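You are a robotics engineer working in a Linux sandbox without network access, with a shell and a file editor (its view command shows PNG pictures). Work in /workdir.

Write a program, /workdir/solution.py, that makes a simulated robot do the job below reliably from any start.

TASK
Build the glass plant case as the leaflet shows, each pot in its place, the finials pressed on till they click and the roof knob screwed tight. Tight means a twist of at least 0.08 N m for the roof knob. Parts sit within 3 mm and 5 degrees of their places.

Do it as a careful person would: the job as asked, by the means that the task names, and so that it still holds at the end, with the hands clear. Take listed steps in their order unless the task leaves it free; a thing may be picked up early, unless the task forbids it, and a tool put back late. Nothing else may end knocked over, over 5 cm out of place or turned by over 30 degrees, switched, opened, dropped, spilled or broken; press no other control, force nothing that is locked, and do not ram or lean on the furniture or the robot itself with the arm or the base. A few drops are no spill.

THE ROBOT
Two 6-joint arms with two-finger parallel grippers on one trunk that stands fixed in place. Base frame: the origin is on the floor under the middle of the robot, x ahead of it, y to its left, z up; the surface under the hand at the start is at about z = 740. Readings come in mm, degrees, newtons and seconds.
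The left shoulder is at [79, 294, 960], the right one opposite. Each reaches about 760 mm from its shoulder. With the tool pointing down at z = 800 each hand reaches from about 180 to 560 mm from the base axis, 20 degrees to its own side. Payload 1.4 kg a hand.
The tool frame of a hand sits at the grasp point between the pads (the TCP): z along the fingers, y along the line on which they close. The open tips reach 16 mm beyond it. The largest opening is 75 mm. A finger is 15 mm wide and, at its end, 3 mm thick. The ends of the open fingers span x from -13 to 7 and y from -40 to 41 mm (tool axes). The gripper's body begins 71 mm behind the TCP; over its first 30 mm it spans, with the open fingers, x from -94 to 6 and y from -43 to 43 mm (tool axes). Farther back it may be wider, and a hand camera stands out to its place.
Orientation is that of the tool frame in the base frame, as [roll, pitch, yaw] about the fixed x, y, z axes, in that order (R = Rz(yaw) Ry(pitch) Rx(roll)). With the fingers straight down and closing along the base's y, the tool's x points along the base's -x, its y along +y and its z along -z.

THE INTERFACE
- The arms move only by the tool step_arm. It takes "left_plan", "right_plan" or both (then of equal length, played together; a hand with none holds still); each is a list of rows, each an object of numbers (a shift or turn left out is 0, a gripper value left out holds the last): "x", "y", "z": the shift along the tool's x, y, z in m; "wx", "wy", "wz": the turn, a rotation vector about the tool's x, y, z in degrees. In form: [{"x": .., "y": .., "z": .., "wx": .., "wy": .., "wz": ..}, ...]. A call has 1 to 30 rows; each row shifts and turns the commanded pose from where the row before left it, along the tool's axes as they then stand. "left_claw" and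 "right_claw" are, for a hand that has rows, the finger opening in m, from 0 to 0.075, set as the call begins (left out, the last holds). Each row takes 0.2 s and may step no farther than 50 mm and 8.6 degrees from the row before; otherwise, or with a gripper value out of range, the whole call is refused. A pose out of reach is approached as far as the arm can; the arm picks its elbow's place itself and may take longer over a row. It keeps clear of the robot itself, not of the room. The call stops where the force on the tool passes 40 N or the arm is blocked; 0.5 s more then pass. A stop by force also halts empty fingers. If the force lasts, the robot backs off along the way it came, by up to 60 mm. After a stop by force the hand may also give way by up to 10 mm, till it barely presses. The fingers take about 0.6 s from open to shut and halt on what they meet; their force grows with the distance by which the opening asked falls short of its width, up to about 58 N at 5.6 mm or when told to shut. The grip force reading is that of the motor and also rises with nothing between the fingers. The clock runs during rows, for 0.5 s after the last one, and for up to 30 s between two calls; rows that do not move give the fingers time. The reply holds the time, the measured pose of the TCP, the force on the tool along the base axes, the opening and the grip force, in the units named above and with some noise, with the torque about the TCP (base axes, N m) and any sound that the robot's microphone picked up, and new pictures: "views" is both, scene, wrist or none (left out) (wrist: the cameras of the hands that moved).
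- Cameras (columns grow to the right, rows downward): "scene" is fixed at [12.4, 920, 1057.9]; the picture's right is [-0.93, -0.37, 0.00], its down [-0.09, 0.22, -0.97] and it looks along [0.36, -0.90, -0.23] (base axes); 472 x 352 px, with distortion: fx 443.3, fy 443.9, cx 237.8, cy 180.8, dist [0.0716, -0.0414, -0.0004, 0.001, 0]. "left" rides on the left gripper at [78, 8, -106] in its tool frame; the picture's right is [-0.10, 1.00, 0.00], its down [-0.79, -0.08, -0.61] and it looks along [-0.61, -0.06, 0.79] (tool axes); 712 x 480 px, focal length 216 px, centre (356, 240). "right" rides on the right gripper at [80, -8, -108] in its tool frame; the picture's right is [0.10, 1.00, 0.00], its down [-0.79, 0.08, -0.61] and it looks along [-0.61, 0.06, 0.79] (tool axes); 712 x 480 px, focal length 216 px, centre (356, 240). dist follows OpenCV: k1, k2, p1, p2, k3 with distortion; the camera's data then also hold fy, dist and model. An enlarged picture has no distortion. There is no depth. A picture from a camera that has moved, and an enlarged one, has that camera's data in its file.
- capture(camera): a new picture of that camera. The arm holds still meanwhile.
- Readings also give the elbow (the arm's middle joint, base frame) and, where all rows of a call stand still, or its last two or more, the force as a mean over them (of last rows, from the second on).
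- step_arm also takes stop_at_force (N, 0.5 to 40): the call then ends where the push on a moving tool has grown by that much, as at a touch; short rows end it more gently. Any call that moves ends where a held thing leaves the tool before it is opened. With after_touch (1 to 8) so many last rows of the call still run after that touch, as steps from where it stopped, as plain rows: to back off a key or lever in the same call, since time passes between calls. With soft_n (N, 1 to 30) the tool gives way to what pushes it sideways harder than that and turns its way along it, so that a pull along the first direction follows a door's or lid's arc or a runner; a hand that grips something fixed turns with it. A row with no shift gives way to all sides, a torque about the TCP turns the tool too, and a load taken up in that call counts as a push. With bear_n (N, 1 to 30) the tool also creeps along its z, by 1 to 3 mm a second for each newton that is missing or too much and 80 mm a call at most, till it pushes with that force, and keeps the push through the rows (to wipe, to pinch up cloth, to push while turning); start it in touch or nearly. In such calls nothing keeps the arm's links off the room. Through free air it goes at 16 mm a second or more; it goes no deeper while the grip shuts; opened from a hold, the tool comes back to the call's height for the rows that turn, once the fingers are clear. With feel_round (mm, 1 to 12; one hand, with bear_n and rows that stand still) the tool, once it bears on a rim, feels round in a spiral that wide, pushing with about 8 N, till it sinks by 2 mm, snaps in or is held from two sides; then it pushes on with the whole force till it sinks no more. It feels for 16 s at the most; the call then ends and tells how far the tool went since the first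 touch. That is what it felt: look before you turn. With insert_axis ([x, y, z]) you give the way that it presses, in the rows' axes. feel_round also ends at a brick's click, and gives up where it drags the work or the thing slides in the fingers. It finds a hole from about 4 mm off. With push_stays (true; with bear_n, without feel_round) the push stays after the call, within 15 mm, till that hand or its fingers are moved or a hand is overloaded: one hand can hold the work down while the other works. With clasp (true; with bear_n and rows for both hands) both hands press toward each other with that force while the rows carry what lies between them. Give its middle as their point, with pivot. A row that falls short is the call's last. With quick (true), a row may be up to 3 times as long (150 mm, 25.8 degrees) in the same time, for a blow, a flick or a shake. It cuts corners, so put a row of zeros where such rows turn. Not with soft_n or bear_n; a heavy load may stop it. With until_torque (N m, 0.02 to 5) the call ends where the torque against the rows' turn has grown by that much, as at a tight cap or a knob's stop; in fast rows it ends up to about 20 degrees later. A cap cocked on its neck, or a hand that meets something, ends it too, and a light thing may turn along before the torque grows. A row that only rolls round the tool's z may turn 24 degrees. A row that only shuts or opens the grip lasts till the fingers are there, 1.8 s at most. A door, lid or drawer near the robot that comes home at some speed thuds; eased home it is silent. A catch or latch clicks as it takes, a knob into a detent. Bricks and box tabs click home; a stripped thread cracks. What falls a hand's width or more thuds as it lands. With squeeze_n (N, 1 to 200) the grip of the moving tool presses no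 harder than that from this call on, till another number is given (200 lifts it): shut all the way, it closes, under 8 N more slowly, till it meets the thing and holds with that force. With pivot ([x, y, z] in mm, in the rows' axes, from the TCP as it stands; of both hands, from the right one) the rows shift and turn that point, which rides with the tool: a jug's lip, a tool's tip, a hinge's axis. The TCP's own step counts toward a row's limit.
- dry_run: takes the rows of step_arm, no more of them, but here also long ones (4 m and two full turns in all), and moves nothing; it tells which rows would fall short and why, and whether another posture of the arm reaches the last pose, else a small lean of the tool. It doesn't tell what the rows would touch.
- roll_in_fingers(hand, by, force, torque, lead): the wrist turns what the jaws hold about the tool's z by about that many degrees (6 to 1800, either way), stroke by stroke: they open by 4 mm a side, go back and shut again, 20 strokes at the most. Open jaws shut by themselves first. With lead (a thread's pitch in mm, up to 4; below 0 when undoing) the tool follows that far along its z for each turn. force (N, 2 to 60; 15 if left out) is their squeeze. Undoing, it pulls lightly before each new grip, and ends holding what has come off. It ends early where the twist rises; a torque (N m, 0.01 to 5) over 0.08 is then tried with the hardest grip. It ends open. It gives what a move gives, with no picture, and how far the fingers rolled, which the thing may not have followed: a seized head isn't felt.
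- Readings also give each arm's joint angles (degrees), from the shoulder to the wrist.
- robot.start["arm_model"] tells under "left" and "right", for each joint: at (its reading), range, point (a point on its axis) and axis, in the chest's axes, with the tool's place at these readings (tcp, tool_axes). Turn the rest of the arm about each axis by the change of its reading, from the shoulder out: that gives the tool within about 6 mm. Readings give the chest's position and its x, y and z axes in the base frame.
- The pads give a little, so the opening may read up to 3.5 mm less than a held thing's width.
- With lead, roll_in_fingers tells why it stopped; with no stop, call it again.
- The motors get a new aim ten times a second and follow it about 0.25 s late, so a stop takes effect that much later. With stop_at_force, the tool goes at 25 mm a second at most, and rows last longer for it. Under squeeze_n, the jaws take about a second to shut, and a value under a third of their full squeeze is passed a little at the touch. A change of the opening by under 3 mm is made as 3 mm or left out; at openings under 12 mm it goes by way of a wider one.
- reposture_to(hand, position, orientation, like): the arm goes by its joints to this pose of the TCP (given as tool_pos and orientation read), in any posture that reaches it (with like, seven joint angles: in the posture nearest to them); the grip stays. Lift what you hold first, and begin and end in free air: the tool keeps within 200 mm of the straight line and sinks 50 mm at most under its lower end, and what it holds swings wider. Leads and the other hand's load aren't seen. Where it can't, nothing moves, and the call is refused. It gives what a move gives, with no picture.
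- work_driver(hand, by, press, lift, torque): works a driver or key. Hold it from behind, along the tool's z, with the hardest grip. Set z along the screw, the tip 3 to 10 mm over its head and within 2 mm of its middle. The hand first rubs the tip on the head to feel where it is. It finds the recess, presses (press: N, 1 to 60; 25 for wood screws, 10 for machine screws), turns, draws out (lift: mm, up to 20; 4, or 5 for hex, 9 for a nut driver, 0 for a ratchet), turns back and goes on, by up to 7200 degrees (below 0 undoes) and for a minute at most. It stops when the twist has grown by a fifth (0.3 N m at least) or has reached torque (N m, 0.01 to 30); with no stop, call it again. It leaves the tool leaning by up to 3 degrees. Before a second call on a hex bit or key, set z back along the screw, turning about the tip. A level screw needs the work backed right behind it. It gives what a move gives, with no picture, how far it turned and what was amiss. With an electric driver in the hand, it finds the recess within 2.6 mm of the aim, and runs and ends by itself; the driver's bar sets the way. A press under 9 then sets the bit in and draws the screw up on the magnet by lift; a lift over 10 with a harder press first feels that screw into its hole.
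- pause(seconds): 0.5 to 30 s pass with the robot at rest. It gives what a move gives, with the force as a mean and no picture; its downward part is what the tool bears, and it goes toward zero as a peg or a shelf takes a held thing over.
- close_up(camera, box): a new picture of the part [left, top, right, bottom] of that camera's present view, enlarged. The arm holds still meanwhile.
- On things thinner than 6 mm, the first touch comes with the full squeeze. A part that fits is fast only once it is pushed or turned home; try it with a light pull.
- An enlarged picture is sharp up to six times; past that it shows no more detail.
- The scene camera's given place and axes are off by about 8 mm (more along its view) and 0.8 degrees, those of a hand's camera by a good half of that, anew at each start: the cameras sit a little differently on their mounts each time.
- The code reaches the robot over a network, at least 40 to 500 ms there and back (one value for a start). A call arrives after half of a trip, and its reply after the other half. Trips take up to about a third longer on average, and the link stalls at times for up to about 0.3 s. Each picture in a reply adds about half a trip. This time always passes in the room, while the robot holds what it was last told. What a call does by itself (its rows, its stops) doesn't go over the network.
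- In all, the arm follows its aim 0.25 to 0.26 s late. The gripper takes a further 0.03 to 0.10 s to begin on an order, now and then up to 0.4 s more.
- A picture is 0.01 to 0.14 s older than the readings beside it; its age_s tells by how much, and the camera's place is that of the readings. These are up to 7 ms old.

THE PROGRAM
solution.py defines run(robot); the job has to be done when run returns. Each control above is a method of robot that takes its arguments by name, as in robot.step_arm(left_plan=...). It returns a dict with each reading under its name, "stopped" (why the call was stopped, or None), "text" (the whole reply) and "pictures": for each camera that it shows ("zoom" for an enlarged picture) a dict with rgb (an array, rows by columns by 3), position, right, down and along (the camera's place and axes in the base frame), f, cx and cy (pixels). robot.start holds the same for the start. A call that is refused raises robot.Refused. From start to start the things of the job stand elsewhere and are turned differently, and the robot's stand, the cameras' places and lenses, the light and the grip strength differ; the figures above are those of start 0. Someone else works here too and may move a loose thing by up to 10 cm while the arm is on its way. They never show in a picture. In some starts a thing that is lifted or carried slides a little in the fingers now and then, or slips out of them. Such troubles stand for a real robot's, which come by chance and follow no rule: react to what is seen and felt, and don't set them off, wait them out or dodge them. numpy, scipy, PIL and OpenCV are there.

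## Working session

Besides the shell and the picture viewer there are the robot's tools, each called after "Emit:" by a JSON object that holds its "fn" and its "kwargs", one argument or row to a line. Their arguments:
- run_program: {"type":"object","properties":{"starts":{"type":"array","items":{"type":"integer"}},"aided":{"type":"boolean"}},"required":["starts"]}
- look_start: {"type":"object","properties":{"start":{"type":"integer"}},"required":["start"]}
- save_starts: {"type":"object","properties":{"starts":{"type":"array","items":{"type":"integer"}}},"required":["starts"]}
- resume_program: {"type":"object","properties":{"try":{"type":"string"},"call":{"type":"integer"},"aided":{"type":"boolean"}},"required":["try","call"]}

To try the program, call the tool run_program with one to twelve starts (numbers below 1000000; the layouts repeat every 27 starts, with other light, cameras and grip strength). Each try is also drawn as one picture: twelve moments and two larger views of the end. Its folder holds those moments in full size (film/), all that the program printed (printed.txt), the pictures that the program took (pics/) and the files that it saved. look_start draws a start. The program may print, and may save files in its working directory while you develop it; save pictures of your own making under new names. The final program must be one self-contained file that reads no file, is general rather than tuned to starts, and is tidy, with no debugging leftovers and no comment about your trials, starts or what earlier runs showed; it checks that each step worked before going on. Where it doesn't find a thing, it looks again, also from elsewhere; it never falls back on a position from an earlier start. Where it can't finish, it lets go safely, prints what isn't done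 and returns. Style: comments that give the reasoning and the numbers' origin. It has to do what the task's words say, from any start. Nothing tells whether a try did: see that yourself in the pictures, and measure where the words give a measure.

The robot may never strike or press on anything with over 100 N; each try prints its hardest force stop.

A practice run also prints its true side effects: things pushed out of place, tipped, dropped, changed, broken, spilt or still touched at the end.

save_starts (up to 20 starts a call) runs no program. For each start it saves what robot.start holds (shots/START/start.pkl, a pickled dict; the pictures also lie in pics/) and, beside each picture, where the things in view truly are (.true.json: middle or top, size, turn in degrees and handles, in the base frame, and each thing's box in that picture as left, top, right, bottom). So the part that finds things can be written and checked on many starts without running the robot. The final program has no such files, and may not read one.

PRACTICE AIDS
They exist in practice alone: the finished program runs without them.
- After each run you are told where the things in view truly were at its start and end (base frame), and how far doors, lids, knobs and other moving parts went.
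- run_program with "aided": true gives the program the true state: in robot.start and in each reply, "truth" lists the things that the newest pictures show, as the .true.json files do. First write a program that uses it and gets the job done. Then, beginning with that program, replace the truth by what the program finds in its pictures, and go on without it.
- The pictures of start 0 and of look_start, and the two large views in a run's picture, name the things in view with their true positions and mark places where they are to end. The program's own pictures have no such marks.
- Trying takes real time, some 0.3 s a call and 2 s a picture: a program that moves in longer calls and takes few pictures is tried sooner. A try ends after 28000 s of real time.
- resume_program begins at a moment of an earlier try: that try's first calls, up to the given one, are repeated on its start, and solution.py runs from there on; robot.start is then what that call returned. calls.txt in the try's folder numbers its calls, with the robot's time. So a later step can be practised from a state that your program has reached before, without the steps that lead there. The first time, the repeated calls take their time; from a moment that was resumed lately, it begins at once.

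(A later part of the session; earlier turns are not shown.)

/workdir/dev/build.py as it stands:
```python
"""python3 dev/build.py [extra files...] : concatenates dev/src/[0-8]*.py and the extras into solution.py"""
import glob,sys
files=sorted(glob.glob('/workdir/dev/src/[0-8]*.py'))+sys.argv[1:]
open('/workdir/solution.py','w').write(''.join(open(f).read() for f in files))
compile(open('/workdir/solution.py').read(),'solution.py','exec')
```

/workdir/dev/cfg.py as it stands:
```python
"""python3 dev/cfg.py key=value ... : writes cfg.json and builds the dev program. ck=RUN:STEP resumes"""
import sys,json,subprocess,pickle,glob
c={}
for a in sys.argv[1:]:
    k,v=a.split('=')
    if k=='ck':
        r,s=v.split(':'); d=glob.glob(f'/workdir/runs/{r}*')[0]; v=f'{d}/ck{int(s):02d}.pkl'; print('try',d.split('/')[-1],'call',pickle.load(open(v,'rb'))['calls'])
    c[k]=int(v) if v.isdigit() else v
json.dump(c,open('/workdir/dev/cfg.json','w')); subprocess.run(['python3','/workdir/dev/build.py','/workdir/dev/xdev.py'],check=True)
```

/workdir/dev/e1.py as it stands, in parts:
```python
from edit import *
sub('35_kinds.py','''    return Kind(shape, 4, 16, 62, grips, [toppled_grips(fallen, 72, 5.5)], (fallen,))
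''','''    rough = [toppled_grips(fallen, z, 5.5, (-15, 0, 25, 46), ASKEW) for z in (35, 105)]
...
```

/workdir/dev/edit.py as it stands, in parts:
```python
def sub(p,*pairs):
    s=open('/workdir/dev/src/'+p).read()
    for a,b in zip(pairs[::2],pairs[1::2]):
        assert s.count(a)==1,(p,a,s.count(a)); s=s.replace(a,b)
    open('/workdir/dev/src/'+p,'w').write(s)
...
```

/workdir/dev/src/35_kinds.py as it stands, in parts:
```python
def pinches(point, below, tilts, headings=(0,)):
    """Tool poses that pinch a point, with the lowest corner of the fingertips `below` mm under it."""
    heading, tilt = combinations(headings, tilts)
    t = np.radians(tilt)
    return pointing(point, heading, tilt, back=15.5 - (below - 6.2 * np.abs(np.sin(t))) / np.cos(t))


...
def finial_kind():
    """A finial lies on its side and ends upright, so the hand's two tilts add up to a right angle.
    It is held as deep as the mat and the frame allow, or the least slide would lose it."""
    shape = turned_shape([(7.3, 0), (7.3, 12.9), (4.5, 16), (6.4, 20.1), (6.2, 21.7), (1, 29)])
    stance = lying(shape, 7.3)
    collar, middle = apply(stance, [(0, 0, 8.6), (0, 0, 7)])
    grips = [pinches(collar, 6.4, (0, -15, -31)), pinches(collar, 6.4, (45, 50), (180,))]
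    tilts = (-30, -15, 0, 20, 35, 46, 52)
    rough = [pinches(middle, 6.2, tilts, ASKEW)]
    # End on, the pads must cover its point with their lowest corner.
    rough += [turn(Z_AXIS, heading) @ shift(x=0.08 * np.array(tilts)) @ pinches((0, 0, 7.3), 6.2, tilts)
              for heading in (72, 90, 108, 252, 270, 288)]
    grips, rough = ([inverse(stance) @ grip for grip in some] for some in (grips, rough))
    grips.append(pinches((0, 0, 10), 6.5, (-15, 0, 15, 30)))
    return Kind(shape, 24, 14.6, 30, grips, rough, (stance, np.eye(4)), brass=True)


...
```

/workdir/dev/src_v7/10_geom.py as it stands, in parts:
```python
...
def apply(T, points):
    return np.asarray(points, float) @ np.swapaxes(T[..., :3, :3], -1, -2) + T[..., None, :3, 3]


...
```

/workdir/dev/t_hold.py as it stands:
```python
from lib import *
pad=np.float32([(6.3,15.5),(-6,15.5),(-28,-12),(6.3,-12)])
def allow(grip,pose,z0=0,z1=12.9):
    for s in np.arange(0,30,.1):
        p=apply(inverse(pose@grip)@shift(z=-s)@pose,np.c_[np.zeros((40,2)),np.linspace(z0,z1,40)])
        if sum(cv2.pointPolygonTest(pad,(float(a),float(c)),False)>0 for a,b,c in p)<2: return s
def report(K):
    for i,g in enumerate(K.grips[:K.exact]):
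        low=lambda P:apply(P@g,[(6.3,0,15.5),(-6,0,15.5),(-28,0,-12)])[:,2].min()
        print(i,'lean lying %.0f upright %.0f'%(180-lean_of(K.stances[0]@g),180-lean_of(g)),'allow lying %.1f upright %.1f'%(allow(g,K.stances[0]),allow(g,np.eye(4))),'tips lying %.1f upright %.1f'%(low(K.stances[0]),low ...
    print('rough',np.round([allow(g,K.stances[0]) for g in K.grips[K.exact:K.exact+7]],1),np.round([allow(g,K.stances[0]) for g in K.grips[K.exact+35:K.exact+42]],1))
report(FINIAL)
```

```bash
cd /workdir/dev; python3 - <<'E'
from edit import *
sub('35_kinds.py','''    collar, middle = apply(stance, [(0, 0, 8.6), (0, 0, 7)])
    grips = [pinches(collar, 6.4, (0, -15, -31)), pinches(collar, 6.4, (45, 50), (180,))]
''','''    high, low, middle = apply(stance, [(0, 0, z) for z in (9.4, 8.6, 7)])  # on its collar
    grips = [pinches(high, 6.4, (0, -15, -31)), pinches(low, 6.4, (45, 50), (180,))]
''')
E
./py t_hold.py | head -5; python3 cfg.py ck=059_start82:1 until=2 moves=1 halt=14
```

```text
0 lean lying 0 upright 90 allow lying 6.4 upright 9.5 tips lying 0.9 upright 3.1
1 lean lying 15 upright 75 allow lying 6.0 upright 9.7 tips lying 1.0 upright 2.0
2 lean lying 31 upright 59 allow lying 6.2 upright 10.5 tips lying 1.0 upright 2.1
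3 lean lying 45 upright 45 allow lying 6.3 upright 8.1 tips lying 0.8 upright 2.3
4 lean lying 50 upright 40 allow lying 6.3 upright 7.4 tips lying 0.8 upright 2.8
try 059_start82 call 61
```

Emit:
{"fn": "resume_program", "kwargs": {
  "try": "059_start82",
  "call": 61
}}

```text
start 82: the program ran to its end; ended at 277 s after 69 calls; force stops 0; side effects: none; picture: runs/060_start82/film.png
truly, at the start (base frame, mm): case plinth middle [476.0, 82.0, 752.0], turned -86.0 degrees; pot grid middle [374.0, 292.0, 758.0], turned 84.0 degrees; orange thumb pot middle [317.0, 131.0, 773.0], turned 7.0 degrees; blue thumb pot middle [462.0, 464.0, 773.0], turned 61.0 degrees; yellow thumb pot middle [280.0, 257.0, 773.0], turned 53.0 degrees; white thumb pot middle [355.0, 420.0, 773.0], turned -143.0 degrees; corner post middle [438.0, -280.0, 819.0], turned -113.0 degrees; corner post middle [480.0, -297.0, 819.0], turned -113.0 degrees; corner post middle [523.0, -315.0, 819.0], turned -113.0 degrees; corner post middle [565.0, -333.0, 819.0], turned -113.0 degrees; short pane middle [491.0, 303.0, 799.0], turned -73.0 degrees; short pane middle [526.0, 314.0, 799.0], turned -73.0 degrees; long pane middle [560.0, 324.0, 799.0], turned -73.0 degrees; long pane middle [594.0, 335.0, 799.0], turned -73.0 degrees; top frame middle [372.0, -128.0, 745.0], turned -90.0 degrees; glazed roof middle [568.0, -125.0, 775.0], turned 88.0 degrees
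truly, at the end (base frame, mm): case plinth middle [379.0, 69.0, 752.0], turned -88.0 degrees; pot grid middle [374.0, 292.0, 758.0], turned 84.0 degrees; orange thumb pot middle [293.0, 351.0, 773.0], turned 86.0 degrees; blue thumb pot middle [462.0, 464.0, 773.0], turned 61.0 degrees; yellow thumb pot middle [280.0, 257.0, 773.0], turned 53.0 degrees; white thumb pot middle [355.0, 420.0, 773.0], turned -143.0 degrees; corner post middle [438.0, -280.0, 819.0], turned -113.0 degrees; corner post middle [480.0, -297.0, 819.0], turned -113.0 degrees; corner post middle [523.0, -315.0, 819.0], turned -113.0 degrees; corner post middle [565.0, -333.0, 819.0], turned -113.0 degrees; short pane middle [491.0, 303.0, 799.0], turned -73.0 degrees; short pane middle [526.0, 314.0, 799.0], turned -73.0 degrees; long pane middle [560.0, 324.0, 799.0], turned -73.0 degrees; long pane middle [594.0, 335.0, 799.0], turned -73.0 degrees; top frame middle [372.0, -128.0, 745.0], turned -90.0 degrees; glazed roof middle [568.0, -125.0, 775.0], turned 88.0 degrees
reached step 2 calls 130 real 166 cpu 26
```

```bash
cd /workdir; sed -n '/leg finial/,$p' runs/060_start82/trace.txt | cut -c1-170 | head -34; sed -n 90,104p runs/060_start82/calls.txt | tr '\n' ';'
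```

```text
[88 106s]  leg finial right from [356.   7. 756.] lean 0 to [ 294. -255.  756.] lean 0 table
[88 107s]  leg finial right from [356.   7. 756.] lean 0 to [ 322. -339.  756.] lean 0 table
[89 109s]       mv 12 at [ 222.34  510.51 1011.11] lag [-2.65  0.51  1.1 ] rot 0.4 F [-2.  -0.8 -1. ] w 47.3 Tz 0.02
[90 111s]       mv 16 at [358.34   9.66 868.54] lag [0.79 0.16 1.12] rot 0.2 F [0.8 2.  0.6] w 0.0 Tz -0.02
[91 112s]   look [359.  11. 747.]
[91 112s]     judge finial 0.84 [347.34   0.03 748.3 ] [0.33 0.33 0.33]
[92 113s]       mv 4 at [353.07   8.12 788.88] lag [0.19 0.56 2.41] rot 0.4 F [ 0.8 -1.2  1.4] w 29.1 Tz -0.03
[93 114s]    fit#5 finial sh 0.83 n 83 su 0.7 d [-1.14  0.19  0.68  0.01  0.09  0.01] sd [0.42 0.06 0.23 0.22 0.3  0.35]
[94 115s]       mv 4 at [351.64   7.94 758.5 ] lag [-0.12  0.19  1.36] rot 0.3 F [-2.3 -3.2  1.9] w 29.1 Tz 0.0
[95 116s]       mv 1 at [351.65   7.86 758.41] lag [-0.11  0.11  1.27] rot 0.2 F [-0.9 -0.5  0.2] w 13.8 Tz 0.0
[96 118s]       mv 5 at [352.42   7.4  785.76] lag [ 0.7  -0.31 -0.44] rot 0.3 F [ 0.1  0.3 -1.4] w 13.8 Tz -0.03
[97 124s]   ! step_arm stopped in row 17 (right hand): the held thing left the tool; the commanded pose is now the measured one ['stopped in row 17 (right hand): the held
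[97 124s]   TROUBLE the right hand lost its load
[98 125s]       mv 5 at [ 321.71 -340.08  801.  ] lag [-0.27  0.47 -1.07] rot 0.1 F [ 0.3  0.1 -1.4] w 29.1 Tz 0.02
[99 126s]       mv 5 at [ 312.83 -343.23  904.94] lag [ 0.22  1.57 -1.29] rot 0.4 F [ 1.   0.7 -1.4] w 29.1 Tz -0.03
[100 127s]   look [ 327. -339.  750.]
[100 127s]     judge finial 0.92 [ 309.92 -334.74  748.04] [0.33 0.33 0.33]
[100 127s]     judge finial 0.39 [ 335.04 -337.83  746.13] [0.33 0.33 0.33]
[100 127s]     judge finial 0.42 [ 253.68 -274.4   749.42] [0.33 0.33 0.33]
[100 127s]     judge finial 0.44 [ 243.79 -266.58  742.98] [0.33 0.33 0.33]
[100 127s]     judge finial 0.32 [ 334.82 -335.39  747.48] [0.33 0.33 0.33]
[100 127s]     judge finial 0.49 [ 243.88 -265.63  740.14] [0.33 0.33 0.33]
[100 127s]     judge finial 0.40 [ 244.35 -280.5   744.5 ] [0.33 0.33 0.33]
[100 128s]     judge finial 0.35 [ 253.58 -275.62  752.  ] [0.33 0.33 0.33]
[100 128s]     judge finial 0.46 [ 259.96 -222.64  742.32] [0.33 0.33 0.33]
[100 128s]     judge finial 0.48 [ 315.77 -332.63  740.05] [0.33 0.33 0.33]
[100 128s]     judge finial 0.49 [ 244.67 -290.25  739.01] [0.33 0.33 0.33]
[100 128s]     judge finial 0.32 [ 246.91 -255.86  740.1 ] [0.33 0.33 0.33]
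[100 128s]     judge finial 0.47 [ 244.55 -281.04  737.6 ] [0.33 0.33 0.33]
[100 128s]     judge finial 0.43 [ 260.87 -217.97  735.63] [0.33 0.33 0.33]
[100 128s]     judge finial 0.35 [ 261.28 -219.65  744.89] [0.33 0.33 0.33]
[100 128s]     judge finial 0.64 [ 430.66 -409.85  747.19] [0.33 0.33 0.33]
[100 128s]  find finial True [ 324. -330.]
[100 129s]  leg finial right from [ 324. -330.  757.] lean 0 to [ 298. -258.  757.] lean 0 table
90 198.2 s step_arm;91 198.7 s close_up;92 200.7 s step_arm;93 201.2 s close_up;94 203.2 s step_arm;95 204.5 s step_arm;96 206.4 s step_arm;97 212.5 s step_arm;98 215.0 s step_arm;99 217.0 s step_arm;100 217.4 s close_up;101 224.2 s step_arm;102 224.6 s close_up;103 226.6 s step_arm;104 227.0 s close_up;
```

```bash
cd /workdir/dev; python3 cfg.py ck=059_start88:21 until=22 moves=1 halt=2
```

```text
try 059_start88 call 607
```

Emit:
{"fn": "resume_program", "kwargs": {
  "try": "059_start88",
  "call": 607
}}

```text
start 88: the program ran to its end; ended at 1152 s after 43 calls; force stops 0; side effects: none; picture: runs/061_start88/film.png
truly, at the start (base frame, mm): case plinth middle [514.0, 91.0, 752.0], turned 154.0 degrees; pot grid middle [388.0, 336.0, 758.0], turned 29.0 degrees; orange thumb pot middle [433.0, 455.0, 773.0], turned 58.0 degrees; blue thumb pot middle [281.0, 501.0, 773.0], turned 131.0 degrees; yellow thumb pot middle [332.0, 192.0, 773.0], turned -175.0 degrees; white thumb pot middle [381.0, 521.0, 773.0], turned -168.0 degrees; corner post middle [347.0, -317.0, 819.0], turned -100.0 degrees; corner post middle [393.0, -324.0, 819.0], turned -100.0 degrees; corner post middle [438.0, -332.0, 819.0], turned -100.0 degrees; corner post middle [483.0, -340.0, 819.0], turned -100.0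 degrees; short pane middle [541.0, 363.0, 799.0], turned -90.0 degrees; short pane middle [577.0, 363.0, 799.0], turned -90.0 degrees; long pane middle [613.0, 363.0, 799.0], turned -90.0 degrees; long pane middle [649.0, 363.0, 799.0], turned -90.0 degrees; top frame middle [385.0, -169.0, 745.0], turned -93.0 degrees; glazed roof middle [604.0, -119.0, 775.0], turned 1.0 degrees
truly, at the end (base frame, mm): case plinth middle [390.0, 39.0, 752.0], turned -171.0 degrees; pot grid middle [391.0, 39.0, 764.0], turned 10.0 degrees; orange thumb pot middle [430.0, 23.0, 779.0], turned -179.0 degrees; blue thumb pot middle [359.0, 11.0, 779.0], turned -3.0 degrees; yellow thumb pot middle [422.0, 66.0, 779.0], turned -132.0 degrees; white thumb pot middle [351.0, 54.0, 779.0], turned 51.0 degrees; corner post middle [461.0, 106.0, 821.0], turned -81.0 degrees; corner post middle [478.0, -2.0, 821.0], turned -81.0 degrees; corner post middle [303.0, 81.0, 821.0], turned 9.0 degrees; corner post middle [321.0, -28.0, 821.0], turned -81.0 degrees; short pane middle [311.0, 27.0, 818.0], turned 99.0 degrees; short pane middle [469.0, 53.0, 818.0], turned 100.0 degrees; long pane middle [382.0, 94.0, 818.0], turned -171.0 degrees; long pane middle [400.0, -15.0, 818.0], turned -171.0 degrees; top frame middle [391.0, 39.0, 879.0], turned 9.0 degrees; glazed roof middle [604.0, -119.0, 775.0], turned 1.0 degrees
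reached step 22 calls 650 real 750 cpu 4
```

```bash
cd /workdir; cut -c1-170 runs/061_start88/trace.txt | grep -v judge | head -60; cd dev; python3 cfg.py ck=059_start82:18 until=19 moves=1 halt=2
```

```text
[0 690s] begin 09:03:16
[607 690s] STEP 21 the finials
[607 691s]  leg finial right from [ 532. -216.  756.] lean 0 to [ 503. -276.  756.] lean 0 table
[608 693s]       mv 15 at [ 222.69  509.87 1013.1 ] lag [-2.31 -0.14  3.09] rot 0.4 F [-1.8 -1.7 -2.4] w 23.5 Tz 0.02
[609 695s]       mv 13 at [ 532.85 -216.39  869.35] lag [-1.5   1.86  1.95] rot 0.4 F [-5.9 -1.6 -1.2] w 23.5 Tz 0.03
[610 696s]   look [ 536. -220.  747.]
[611 697s]       mv 4 at [ 529.73 -216.17  789.04] lag [-1.26 -0.44  2.59] rot 0.3 F [ 0.1 -0.2  1.1] w 28.4 Tz 0.01
[612 697s]    fit#1 finial sh 0.89 n 87 su 1.1 d [-0.5   2.24  0.07  0.13  0.01  0.19] sd [0.38 0.06 0.2  0.22 0.3  0.35]
[613 698s]       mv 4 at [ 529.16 -213.95  758.36] lag [-1.36 -0.46  1.85] rot 0.1 F [ 0.5 -1.1 -0.7] w 28.4 Tz -0.02
[614 699s]       mv 2 at [ 530.36 -213.86  756.15] lag [-1.11 -0.69  0.92] rot 0.2 F [-3.8 -0.5  0.5] w 28.4 Tz -0.01
[615 700s]       mv 1 at [ 530.56 -213.86  756.15] lag [-0.9  -0.69  0.92] rot 0.2 F [-1.2 -0.5  1.8] w 13.8 Tz -0.02
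[616 701s]       mv 5 at [ 530.3  -213.61  784.02] lag [-1.12 -0.43 -0.26] rot 0.3 F [-0.6  0.4 -2. ] w 13.8 Tz 0.02
[617 706s]       mv 26 at [ 502.16 -274.94  768.57] lag [-1.05  0.9   0.44] rot 0.3 F [ 0.4 -0.4 -1. ] w 13.8 Tz -0.04
[618 707s]    fit#2 finial(held) sh 0.83 n 52 su 0.9 d [ 0.01 -0.36  0.93 -0.73 -0.16 -0.13] sd [0.46 0.08 0.26 0.26 0.56 0.58]
[618 707s]    rel seat [-13.41   1.     0.76]
[619 708s]       mv 3 at [ 503.08 -276.77  760.71] lag [-0.13 -1.19  1.37] rot 0.3 F [-3.   0.3  0.7] w 13.8 Tz -0.04
[620 709s]       mv 3 at [ 502.18 -276.02  755.32] lag [-1.07 -0.92  4.94] rot 0.4 F [-0.5 -0.1  6. ] w 13.8 Tz 0.04
[621 710s]       mv 3 at [ 501.98 -276.92  754.42] lag [-1.66 -2.    8.01] rot 0.6 F [-1.7  0.4 12.1] w 13.8 Tz 0.02
[621 710s]   lowered h -0.9 lag 8.0 F [-1.7  0.4 12.1]
[622 711s]       mv 3 at [ 502.27 -276.71  756.2 ] lag [ 0.24 -0.62  1.7 ] rot 0.4 F [2.8 0.9 0.7] w 13.8 Tz -0.04
[623 712s]       mv 7 at [ 501.48 -276.73  786.05] lag [-0.66  0.01 -0.18] rot 0.3 F [ 1.   0.3 -1.4] w 23.8 Tz -0.01
[623 713s]  leg finial right from [ 501. -267.  756.] lean 50 to [322. -33. 903.] lean 40 plinth
[624 715s]       mv 25 at [ 501.43 -269.44  868.42] lag [-0.46 -0.5   1.09] rot 0.2 F [-1.   0.1 -0.6] w 23.8 Tz 0.02
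[625 716s]   look [ 502. -271.  747.]
[626 717s]       mv 9 at [ 491.48 -247.91  775.84] lag [-1.14 -1.16  0.89] rot 0.4 F [-2.5 -1.6  0.7] w 28.9 Tz 0.02
[627 718s]    fit#3 finial sh 0.80 n 71 su 1.4 d [-1.71  1.82  0.99 -0.22 -0.04  0.16] sd [0.13 0.08 0.66 0.27 0.24 0.39]
[628 719s]       mv 4 at [ 496.46 -267.32  758.4 ] lag [-0.05 -0.17  1.83] rot 0.5 F [-1.8 -0.2  1.3] w 28.9 Tz 0.01
[629 719s]       mv 1 at [ 495.96 -267.53  757.89] lag [-0.56 -0.37  1.32] rot 0.4 F [1.1 0.6 1.1] w 13.8 Tz 0.03
[630 721s]       mv 5 at [ 495.53 -267.37  785.94] lag [-0.94 -0.2   0.33] rot 0.5 F [ 2.3  1.6 -1.1] w 13.8 Tz 0.0
[631 725s]       mv 18 at [320.05 -37.03 926.75] lag [-3.09 -2.65  1.4 ] rot 0.5 F [ 1.   0.5 -0.2] w 13.8 Tz 0.03
[633 726s]    fit#4 finial(held) sh 0.87 n 94 su 2.4 d [0.15 0.22 0.26 2.86 0.51 0.02] sd [0.09 0.13 0.48 0.4  0.3  0.58]
[633 726s]    fit#5 frame sh 0.96 n 414 su 1.2 d [-0.06 -0.82  0.74  0.22  0.17 -0.22] sd [0.05 0.05 0.14 0.11 0.09 0.04]
[633 726s]    rel seat [ 3.01  1.42 23.9 ]
[634 728s]       mv 3 at [320.15 -36.36 919.96] lag [-2.43 -2.02  1.71] rot 0.3 F [-1.6 -1.2 -0.5] w 13.8 Tz 0.03
[635 729s]       mv 2 at [321.64 -33.77 918.91] lag [-2.63 -0.84  1.85] rot 0.4 F [-1.7 -0.5  0.1] w 13.8 Tz 0.01
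[636 729s]       mv 2 at [322.73 -33.89 918.23] lag [-2.18 -0.54  1.63] rot 0.3 F [ 0.3 -0.7  1.2] w 13.8 Tz 0.02
[637 731s]       mv 3 at [322.54 -33.7  909.04] lag [-2.28 -0.16  1.42] rot 0.3 F [ 0.8 -0.1  0.6] w 13.8 Tz 0.0
[638 733s]       mv 3 at [321.65 -31.49 905.86] lag [-3.16  2.31  7.21] rot 1.7 F [-0.1 -1.1  4.8] w 13.8 Tz -0.01
[638 733s]   lowered h 2.9 lag 7.2 F [-0.1 -1.1  4.8]
[639 735s]       mv 3 at [321.15 -30.79 906.66] lag [-1.97  0.34  2.91] rot 0.5 F [-0.5 -1.7  1.5] w 13.8 Tz 0.01
[640 737s]       mv 7 at [327.81 -48.48 930.03] lag [-1.61 -0.24  0.4 ] rot 0.2 F [-3.2 -0.4 -1.4] w 23.8 Tz -0.04
[640 737s]  leg finial right from [316. -26. 904.] lean 15 to [318. -28. 904.] lean 15 plinth
[641 739s]       mv 16 at [307.19 -30.26 933.94] lag [-2.21 -0.7   0.87] rot 0.3 F [-1.9 -2.3 -0.1] w 28.6 Tz -0.01
[642 740s]    fit#6 finial sh 0.83 n 81 su 1.8 d [-0.27 -0.11  2.81 -0.01 -0.48  0.01] sd [0.06 0.34 0.41 0.47 0.2  1.11]
[643 741s]       mv 4 at [313.1  -27.32 909.23] lag [-2.9  -0.93  2.33] rot 0.3 F [-1.1 -0.7  1.5] w 28.6 Tz -0.03
[644 741s]       mv 2 at [315.02 -27.15 906.93] lag [-2.99 -1.39  1.67] rot 0.4 F [-0.6 -0.6 -0.4] w 28.6 Tz -0.01
[645 742s]       mv 2 at [316.71 -25.43 907.07] lag [-1.97 -0.18  1.84] rot 0.2 F [-0.8 -0.1 -0.3] w 28.6 Tz 0.02
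[646 743s]       mv 1 at [316.61 -25.43 907.07] lag [-2.07 -0.18  1.84] rot 0.3 F [-0.5  0.2 -0.2] w 13.8 Tz 0.0
[647 745s]       mv 3 at [317.42 -25.24 906.18] lag [-1.22  0.05  4.93] rot 0.2 F [-0.2  0.2  7.3] w 13.8 Tz -0.02
[648 747s]   ! step_arm None ['heard: snap']
[648 747s]       mv 3 at [317.12 -25.47 904.78] lag [-0.91  0.    7.51] rot 0.5 F [-0.5 -0.5 12.8] w 13.8 Tz -0.01
[649 748s]       mv 2 at [316.51 -26.06 905.58] lag [-1.94 -0.67  3.07] rot 0.2 F [ 0.  -0.4  3.3] w 13.8 Tz -0.01
[650 750s]       mv 7 at [308.36 -29.76 933.79] lag [-0.69 -0.48 -0.7 ] rot 0.2 F [ 0.  -0.1 -1.1] w 23.8 Tz 0.01
[650 750s] STEP 22 the roof
try 059_start82 call 525
```

Emit:
{"fn": "resume_program", "kwargs": {
  "try": "059_start82",
  "call": 525
}}

```text
start 82: the program ran to its end; ended at 1108 s after 36 calls; force stops 3, the hardest at 69 N; side effects: case finial1 is still touched; picture: runs/062_start82/film.png
truly, at the start (base frame, mm): case plinth middle [476.0, 82.0, 752.0], turned -86.0 degrees; pot grid middle [374.0, 292.0, 758.0], turned 84.0 degrees; orange thumb pot middle [317.0, 131.0, 773.0], turned 7.0 degrees; blue thumb pot middle [462.0, 464.0, 773.0], turned 61.0 degrees; yellow thumb pot middle [280.0, 257.0, 773.0], turned 53.0 degrees; white thumb pot middle [355.0, 420.0, 773.0], turned -143.0 degrees; corner post middle [438.0, -280.0, 819.0], turned -113.0 degrees; corner post middle [480.0, -297.0, 819.0], turned -113.0 degrees; corner post middle [523.0, -315.0, 819.0], turned -113.0 degrees; corner post middle [565.0, -333.0, 819.0], turned -113.0 degrees; short pane middle [491.0, 303.0, 799.0], turned -73.0 degrees; short pane middle [526.0, 314.0, 799.0], turned -73.0 degrees; long pane middle [560.0, 324.0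, 799.0], turned -73.0 degrees; long pane middle [594.0, 335.0, 799.0], turned -73.0 degrees; top frame middle [372.0, -128.0, 745.0], turned -90.0 degrees; glazed roof middle [568.0, -125.0, 775.0], turned 88.0 degrees
truly, at the end (base frame, mm): case plinth middle [374.0, 71.0, 752.0], turned -88.0 degrees; pot grid middle [380.0, 70.0, 773.0], turned 91.0 degrees; orange thumb pot middle [401.0, 106.0, 781.0], turned 170.0 degrees; blue thumb pot middle [402.0, 34.0, 780.0], turned -167.0 degrees; yellow thumb pot middle [360.0, 105.0, 780.0], turned 103.0 degrees; white thumb pot middle [360.0, 32.0, 779.0], turned 13.0 degrees; corner post middle [389.0, 272.0, 748.0], turned 13.0 degrees; corner post middle [318.0, 75.0, 772.0], turned 3.0 degrees; corner post middle [527.0, -3.0, 748.0], turned -88.0 degrees; corner post middle [411.0, -13.0, 772.0], turned -92.0 degrees; short pane middle [428.0, 276.0, 799.0], turned -65.0 degrees; short pane middle [463.0, 291.0, 799.0], turned -65.0 degrees; long pane middle [347.0, 45.0, 809.0], turned -88.0 degrees; long pane middle [509.0, 101.0, 741.0], turned -84.0 degrees; top frame middle [389.0, 125.0, 812.0], turned -74.0 degrees; glazed roof middle [568.0, -125.0, 775.0], turned 88.0 degrees
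step 18 the finials call 561     ~^^^^^^^^^^^^^
  File "solution.py", line 2162, in see_both
    off = self.see(guides, views, table_doubt(known, views[0], 1.0)) @ inverse(known)
          ~~~~~~~~^^^^^^^^^^^^^^^^^^^^^^^^^^^^^^^^^^^^^^^^^^^^^^^^^^
  File "solution.py", line 2632, in g
    try: r=f(self,*a,**k)
           ~^^^^^^^^^^^^^
  File "solution.py", line 1995, in see
    raise Trouble("the %s is not where it was expected" % things[0].name)
          ~~~~~~~^^^^^^^^^^^^^^^^^^^^^^^^^^^^^^^^^^^^^^^^^^^^^^^^^^^^^^^^
  File "solution.py", line 2664, in _trouble
    if NTR[0]>=CFG.get('halt',999): raise Halt(*a)
                                    ^^^^^^^^^^^^^^
<run_path>.Halt: the frame is not where it was expected
```

```bash
cd /workdir; cut -c1-170 runs/062_start82/trace.txt | grep -v judge | head -40
```

```text
[0 565s] begin 09:14:30
[525 565s] STEP 18 the finials
[525 566s]  leg finial left from [ 263. -207.  756.] lean 45 to [426. 166. 902.] lean 45 plinth
[526 568s]       mv 15 at [ 222.51 -509.58 1006.69] lag [-2.44  0.25 -3.29] rot 0.5 F [-0.1 -0.9  0.1] w 33.3 Tz -0.02
[527 570s]       mv 27 at [ 224.23 -167.2   888.82] lag [-17.65 -14.97  38.11] rot 3.0 F [ 0.1 -0.3  0.9] w 12.9 Tz 0.01
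[528 571s]   look [ 263. -209.  747.]
[529 572s]       mv 8 at [ 268.81 -184.55  777.7 ] lag [1.38 1.49 0.24] rot 0.5 F [ 0.3 -0.8  0.8] w 29.1 Tz 0.03
[530 573s]    fit#1 finial sh 0.92 n 80 su 2.4 d [-0.72  3.51  2.78 -0.27  0.12 -0.  ] sd [0.18 0.07 0.59 0.25 0.23 0.38]
[531 574s]       mv 2 at [ 268.31 -181.47  776.96] lag [ 1.53  0.92 -3.08] rot 0.3 F [ 1.8 -2.1 -2.4] w 29.1 Tz 0.01
[532 574s]       mv 2 at [ 267.02 -181.61  778.83] lag [ 1.32  1.41 -3.37] rot 0.5 F [-0.2 -2.1 -0.5] w 29.1 Tz -0.03
[533 575s]       mv 4 at [ 263.86 -201.44  757.46] lag [ 1.37  1.84 -1.48] rot 0.3 F [-1.4  2.   0.6] w 29.1 Tz -0.03
[534 575s]       mv 2 at [ 262.81 -202.55  757.92] lag [ 1.27  2.02 -2.06] rot 0.3 F [-0.9  1.8 -0.3] w 29.1 Tz -0.04
[535 576s]       mv 1 at [ 262.73 -202.85  757.8 ] lag [ 1.19  1.72 -2.17] rot 0.2 F [ 0.2  0.7 -0.2] w 13.8 Tz -0.03
[536 578s]       mv 5 at [ 262.96 -202.16  785.65] lag [ 1.42  2.4  -3.33] rot 0.3 F [-0.1  0.1 -1.7] w 13.8 Tz -0.01
[538 585s]       mv 35 at [425.87 167.1  923.77] lag [-0.49  1.73 -1.56] rot 0.4 F [ 2.5 -0.1 -1.1] w 13.8 Tz -0.04
[540 587s]    fit#2 finial(held) sh 0.85 n 92 su 1.0 d [-0.27  0.24 -0.78 -0.07  0.4  -0.04] sd [0.11 0.1  0.6  0.3  0.29 0.59]
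[540 587s]    fit#3 frame sh 0.18 n 77 su 4.1 d [ 2.69 -2.71  5.12 -0.83 -0.41 -1.43] sd [0.14 0.14 0.35 0.23 0.25 0.15]
[540 587s]    fit#4 frame sh 0.23 n 95 su 2.1 d [ 1.94 -4.29  3.8   0.52 -0.3  -2.34] sd [0.15 0.14 0.35 0.19 0.31 0.13]
[540 587s]    fit#5 frame sh 0.24 n 94 su 2.5 d [  2.76  15.59 -17.58  -0.63  -2.63  -1.64] sd [0.17 0.13 0.63 0.56 0.29 0.16]
[540 587s]   TROUBLE the frame is not where it was expected
[541 590s]       mv 9 at [368.73 151.99 946.85] lag [ 1.43  0.67 -0.56] rot 0.4 F [-0.2 -0.2 -1.3] w 13.8 Tz -0.01
[542 591s]   look [377.  74. 752.]
[543 593s]       mv 4 at [ 357.81  164.03 1000.86] lag [-0.3  -0.35 -0.78] rot 0.4 F [-0.4 -0.5  0.5] w 13.8 Tz -0.01
[544 594s]   look [377.  74. 750.]
[545 597s]       mv 4 at [363.81 152.2  947.85] lag [-0.03  0.59  0.13] rot 0.2 F [-0.6  0.3  0.7] w 13.8 Tz -0.01
[546 598s]   look [373.  75. 752.]
[546 599s]  find plinth False [0. 0.]
[547 601s]       mv 6 at [ 290.01   71.07 1001.8 ] lag [-0.39  0.82 -1.8 ] rot 0.3 F [-1.2  0.4 -1.7] w 13.8 Tz -0.02
[548 602s]   look [377.  74. 750.]
[549 606s]       mv 4 at [310.14  79.54 951.09] lag [ 0.5   0.95 -1.28] rot 0.3 F [-1.9  0.2 -0.1] w 13.8 Tz 0.01
[550 607s]   look [373.  74. 752.]
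[550 607s]  find plinth False [0. 0.]
[551 610s]       mv 10 at [312.68 152.54 990.84] lag [ 0.96  0.63 -0.97] rot 0.8 F [-2.4  0.1 -1.7] w 13.8 Tz 0.03
[552 611s]   look [330.  38. 750.]
[552 612s]  find plinth False [0. 0.]
[553 615s]       mv 11 at [ 413.67   28.69 1002.42] lag [-0.62  1.81 -1.18] rot 0.2 F [-2.   0.9 -1.2] w 13.8 Tz 0.01
[554 616s]   look [500.  38. 750.]
[555 619s]       mv 5 at [354.91  48.23 959.65] lag [1.74 1.89 0.04] rot 0.3 F [-2.6  2.7 -1.5] w 13.8 Tz 0.0
[556 620s]   look [373.  74. 752.]
[557 623s]       mv 3 at [381.1   23.76 959.06] lag [ 1.73  0.8  -0.24] rot 0.4 F [-2.3  2.6 -1.6] w 13.8 Tz 0.0
```

```bash
cd /workdir; ls; ls runs | tail -15; ls runs/062_start82 | head -40; wc -l dev/src/*.py; tail -30 runs/062_start82/calls.txt | cut -c1-200
```

```text
dev
pics
runs
shots
solution.py
start0
059_start81
059_start82
059_start83
059_start84
059_start85
059_start86
059_start87
059_start88
059_start89
059_start90
059_start91
059_start92
060_start82
061_start88
062_start82
calls.txt
ck18.pkl
f001.jpg
f002.jpg
f003.jpg
f004.jpg
f005.jpg
f006.jpg
f007.jpg
f008.jpg
f009.jpg
film
film.png
pics
printed.txt
solution.py
tr0540.pkl
tr0561.pkl
trace.txt
    13 dev/src/00_head.py
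   251 dev/src/10_geom.py
   128 dev/src/20_kin.py
   192 dev/src/30_parts.py
   114 dev/src/35_kinds.py
   211 dev/src/40_vision.py
   115 dev/src/42_search.py
    49 dev/src/45_calib.py
   141 dev/src/50_arm.py
   200 dev/src/60_bench.py
   236 dev/src/65_survey.py
   321 dev/src/70_plan.py
   325 dev/src/75_hands.py
   288 dev/src/80_job.py
  2584 total
532 1051.8 s step_arm
533 1053.5 s step_arm
534 1054.8 s step_arm
535 1056.2 s step_arm
536 1058.1 s step_arm
537 1065.4 s step_arm
538 1067.3 s step_arm
539 1067.7 s close_up
540 1068.3 s close_up
541 1071.8 s step_arm
542 1072.2 s close_up
543 1075.0 s step_arm
544 1075.4 s close_up
545 1078.3 s step_arm
546 1078.7 s close_up
547 1081.7 s step_arm
548 1082.1 s close_up
549 1085.1 s step_arm
550 1085.5 s close_up
551 1089.3 s step_arm
552 1089.7 s close_up
553 1094.0 s step_arm
554 1094.4 s close_up
555 1097.6 s step_arm
556 1098.0 s close_up
557 1100.4 s step_arm
558 1100.8 s close_up
559 1106.2 s step_arm
560 1106.5 s close_up
561 1107.2 s close_up
```

```bash
cd /workdir; head -40 runs/062_start82/trace.txt | cut -c1-220
```

```text
[0 565s] begin 09:14:30
[525 565s] STEP 18 the finials
[525 566s]  leg finial left from [ 263. -207.  756.] lean 45 to [426. 166. 902.] lean 45 plinth
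[526 568s]       mv 15 at [ 222.51 -509.58 1006.69] lag [-2.44  0.25 -3.29] rot 0.5 F [-0.1 -0.9  0.1] w 33.3 Tz -0.02
[527 570s]       mv 27 at [ 224.23 -167.2   888.82] lag [-17.65 -14.97  38.11] rot 3.0 F [ 0.1 -0.3  0.9] w 12.9 Tz 0.01
[528 571s]   look [ 263. -209.  747.]
[528 571s]     judge finial 0.89 [ 259.69 -224.02  747.34] [0.33 0.33 0.33]
[529 572s]       mv 8 at [ 268.81 -184.55  777.7 ] lag [1.38 1.49 0.24] rot 0.5 F [ 0.3 -0.8  0.8] w 29.1 Tz 0.03
[530 573s]    fit#1 finial sh 0.92 n 80 su 2.4 d [-0.72  3.51  2.78 -0.27  0.12 -0.  ] sd [0.18 0.07 0.59 0.25 0.23 0.38]
[531 574s]       mv 2 at [ 268.31 -181.47  776.96] lag [ 1.53  0.92 -3.08] rot 0.3 F [ 1.8 -2.1 -2.4] w 29.1 Tz 0.01
[532 574s]       mv 2 at [ 267.02 -181.61  778.83] lag [ 1.32  1.41 -3.37] rot 0.5 F [-0.2 -2.1 -0.5] w 29.1 Tz -0.03
[533 575s]       mv 4 at [ 263.86 -201.44  757.46] lag [ 1.37  1.84 -1.48] rot 0.3 F [-1.4  2.   0.6] w 29.1 Tz -0.03
[534 575s]       mv 2 at [ 262.81 -202.55  757.92] lag [ 1.27  2.02 -2.06] rot 0.3 F [-0.9  1.8 -0.3] w 29.1 Tz -0.04
[535 576s]       mv 1 at [ 262.73 -202.85  757.8 ] lag [ 1.19  1.72 -2.17] rot 0.2 F [ 0.2  0.7 -0.2] w 13.8 Tz -0.03
[536 578s]       mv 5 at [ 262.96 -202.16  785.65] lag [ 1.42  2.4  -3.33] rot 0.3 F [-0.1  0.1 -1.7] w 13.8 Tz -0.01
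[538 585s]       mv 35 at [425.87 167.1  923.77] lag [-0.49  1.73 -1.56] rot 0.4 F [ 2.5 -0.1 -1.1] w 13.8 Tz -0.04
[540 587s]    fit#2 finial(held) sh 0.85 n 92 su 1.0 d [-0.27  0.24 -0.78 -0.07  0.4  -0.04] sd [0.11 0.1  0.6  0.3  0.29 0.59]
[540 587s]    fit#3 frame sh 0.18 n 77 su 4.1 d [ 2.69 -2.71  5.12 -0.83 -0.41 -1.43] sd [0.14 0.14 0.35 0.23 0.25 0.15]
[540 587s]    fit#4 frame sh 0.23 n 95 su 2.1 d [ 1.94 -4.29  3.8   0.52 -0.3  -2.34] sd [0.15 0.14 0.35 0.19 0.31 0.13]
[540 587s]    fit#5 frame sh 0.24 n 94 su 2.5 d [  2.76  15.59 -17.58  -0.63  -2.63  -1.64] sd [0.17 0.13 0.63 0.56 0.29 0.16]
[540 587s]   TROUBLE the frame is not where it was expected
[541 590s]       mv 9 at [368.73 151.99 946.85] lag [ 1.43  0.67 -0.56] rot 0.4 F [-0.2 -0.2 -1.3] w 13.8 Tz -0.01
[542 591s]   look [377.  74. 752.]
[542 591s]     judge plinth 0.38 [382.2   74.92 738.38] [0.33 0.33 0.33]
[542 591s]     judge plinth 0.35 [371.03  73.25 739.51] [0.33 0.33 0.33]
[543 593s]       mv 4 at [ 357.81  164.03 1000.86] lag [-0.3  -0.35 -0.78] rot 0.4 F [-0.4 -0.5  0.5] w 13.8 Tz -0.01
[544 594s]   look [377.  74. 750.]
[544 595s]     judge plinth 0.55 [372.85  74.57 740.31] [0.33 0.33 0.33]
[544 595s]     judge plinth 0.50 [372.95  74.55 740.34] [0.33 0.33 0.33]
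[545 597s]       mv 4 at [363.81 152.2  947.85] lag [-0.03  0.59  0.13] rot 0.2 F [-0.6  0.3  0.7] w 13.8 Tz -0.01
[546 598s]   look [373.  75. 752.]
[546 599s]  find plinth False [0. 0.]
[547 601s]       mv 6 at [ 290.01   71.07 1001.8 ] lag [-0.39  0.82 -1.8 ] rot 0.3 F [-1.2  0.4 -1.7] w 13.8 Tz -0.02
[548 602s]   look [377.  74. 750.]
[548 603s]     judge plinth 0.51 [372.87  74.48 739.9 ] [0.33 0.33 0.33]
[548 603s]     judge plinth 0.44 [372.79  74.44 740.  ] [0.33 0.33 0.33]
[549 606s]       mv 4 at [310.14  79.54 951.09] lag [ 0.5   0.95 -1.28] rot 0.3 F [-1.9  0.2 -0.1] w 13.8 Tz 0.01
[550 607s]   look [373.  74. 752.]
[550 607s]     judge plinth 0.46 [373.01  74.9  739.72] [0.33 0.33 0.33]
[550 607s]  find plinth False [0. 0.]
```

View /workdir/runs/062_start82/film.png

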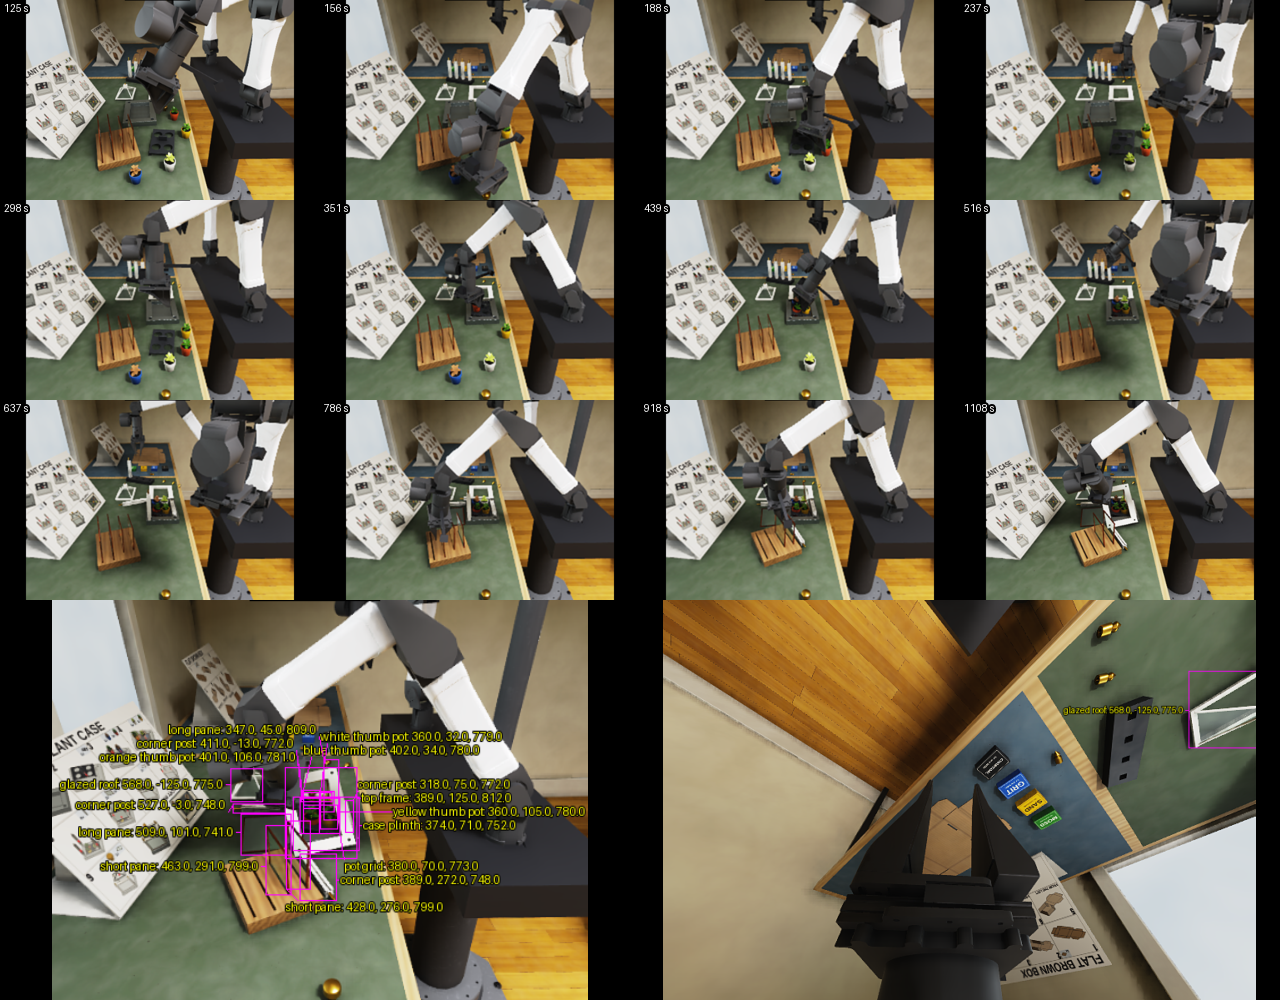

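```bash
cd /workdir; diff <(head -525 runs/062_start82/calls.txt) <(head -525 runs/059_start82/calls.txt) | head -20; sed -n '520,530p' runs/062_start82/calls.txt; sed -n '520,530p' runs/059_start82/calls.txt; ls runs/062_start82/film
```

```text
89,525c89,525
< 89 191.3 s step_arm
< 90 196.9 s step_arm
< 91 201.2 s step_arm
< 92 202.0 s close_up
< 93 204.3 s step_arm
< 94 204.8 s close_up
< 95 207.1 s step_arm
< 96 208.6 s step_arm
< 97 210.1 s step_arm
< 98 212.2 s step_arm
< 99 218.6 s step_arm
< 100 221.3 s step_arm
< 101 223.5 s step_arm
< 102 224.1 s close_up
< 103 231.6 s step_arm
< 104 232.2 s close_up
< 105 234.4 s step_arm
< 106 235.0 s close_up
< 107 237.2 s step_arm
520 1026.4 s step_arm
521 1028.1 s step_arm
522 1029.8 s step_arm
523 1031.2 s step_arm
524 1033.9 s step_arm
525 1034.5 s close_up
526 1038.9 s step_arm
527 1045.3 s step_arm
528 1045.7 s close_up
529 1048.5 s step_arm
530 1048.9 s close_up
520 1029.1 s step_arm
521 1030.7 s step_arm
522 1032.4 s step_arm
523 1033.9 s step_arm
524 1036.6 s step_arm
525 1037.1 s close_up
526 1041.9 s step_arm
527 1048.5 s step_arm
528 1049.0 s close_up
529 1052.1 s step_arm
530 1052.7 s close_up
00_125s.png
01_156s.png
02_188s.png
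03_237s.png
04_298s.png
05_351s.png
06_439s.png
07_516s.png
08_637s.png
09_786s.png
10_918s.png
11_1108s.png
```

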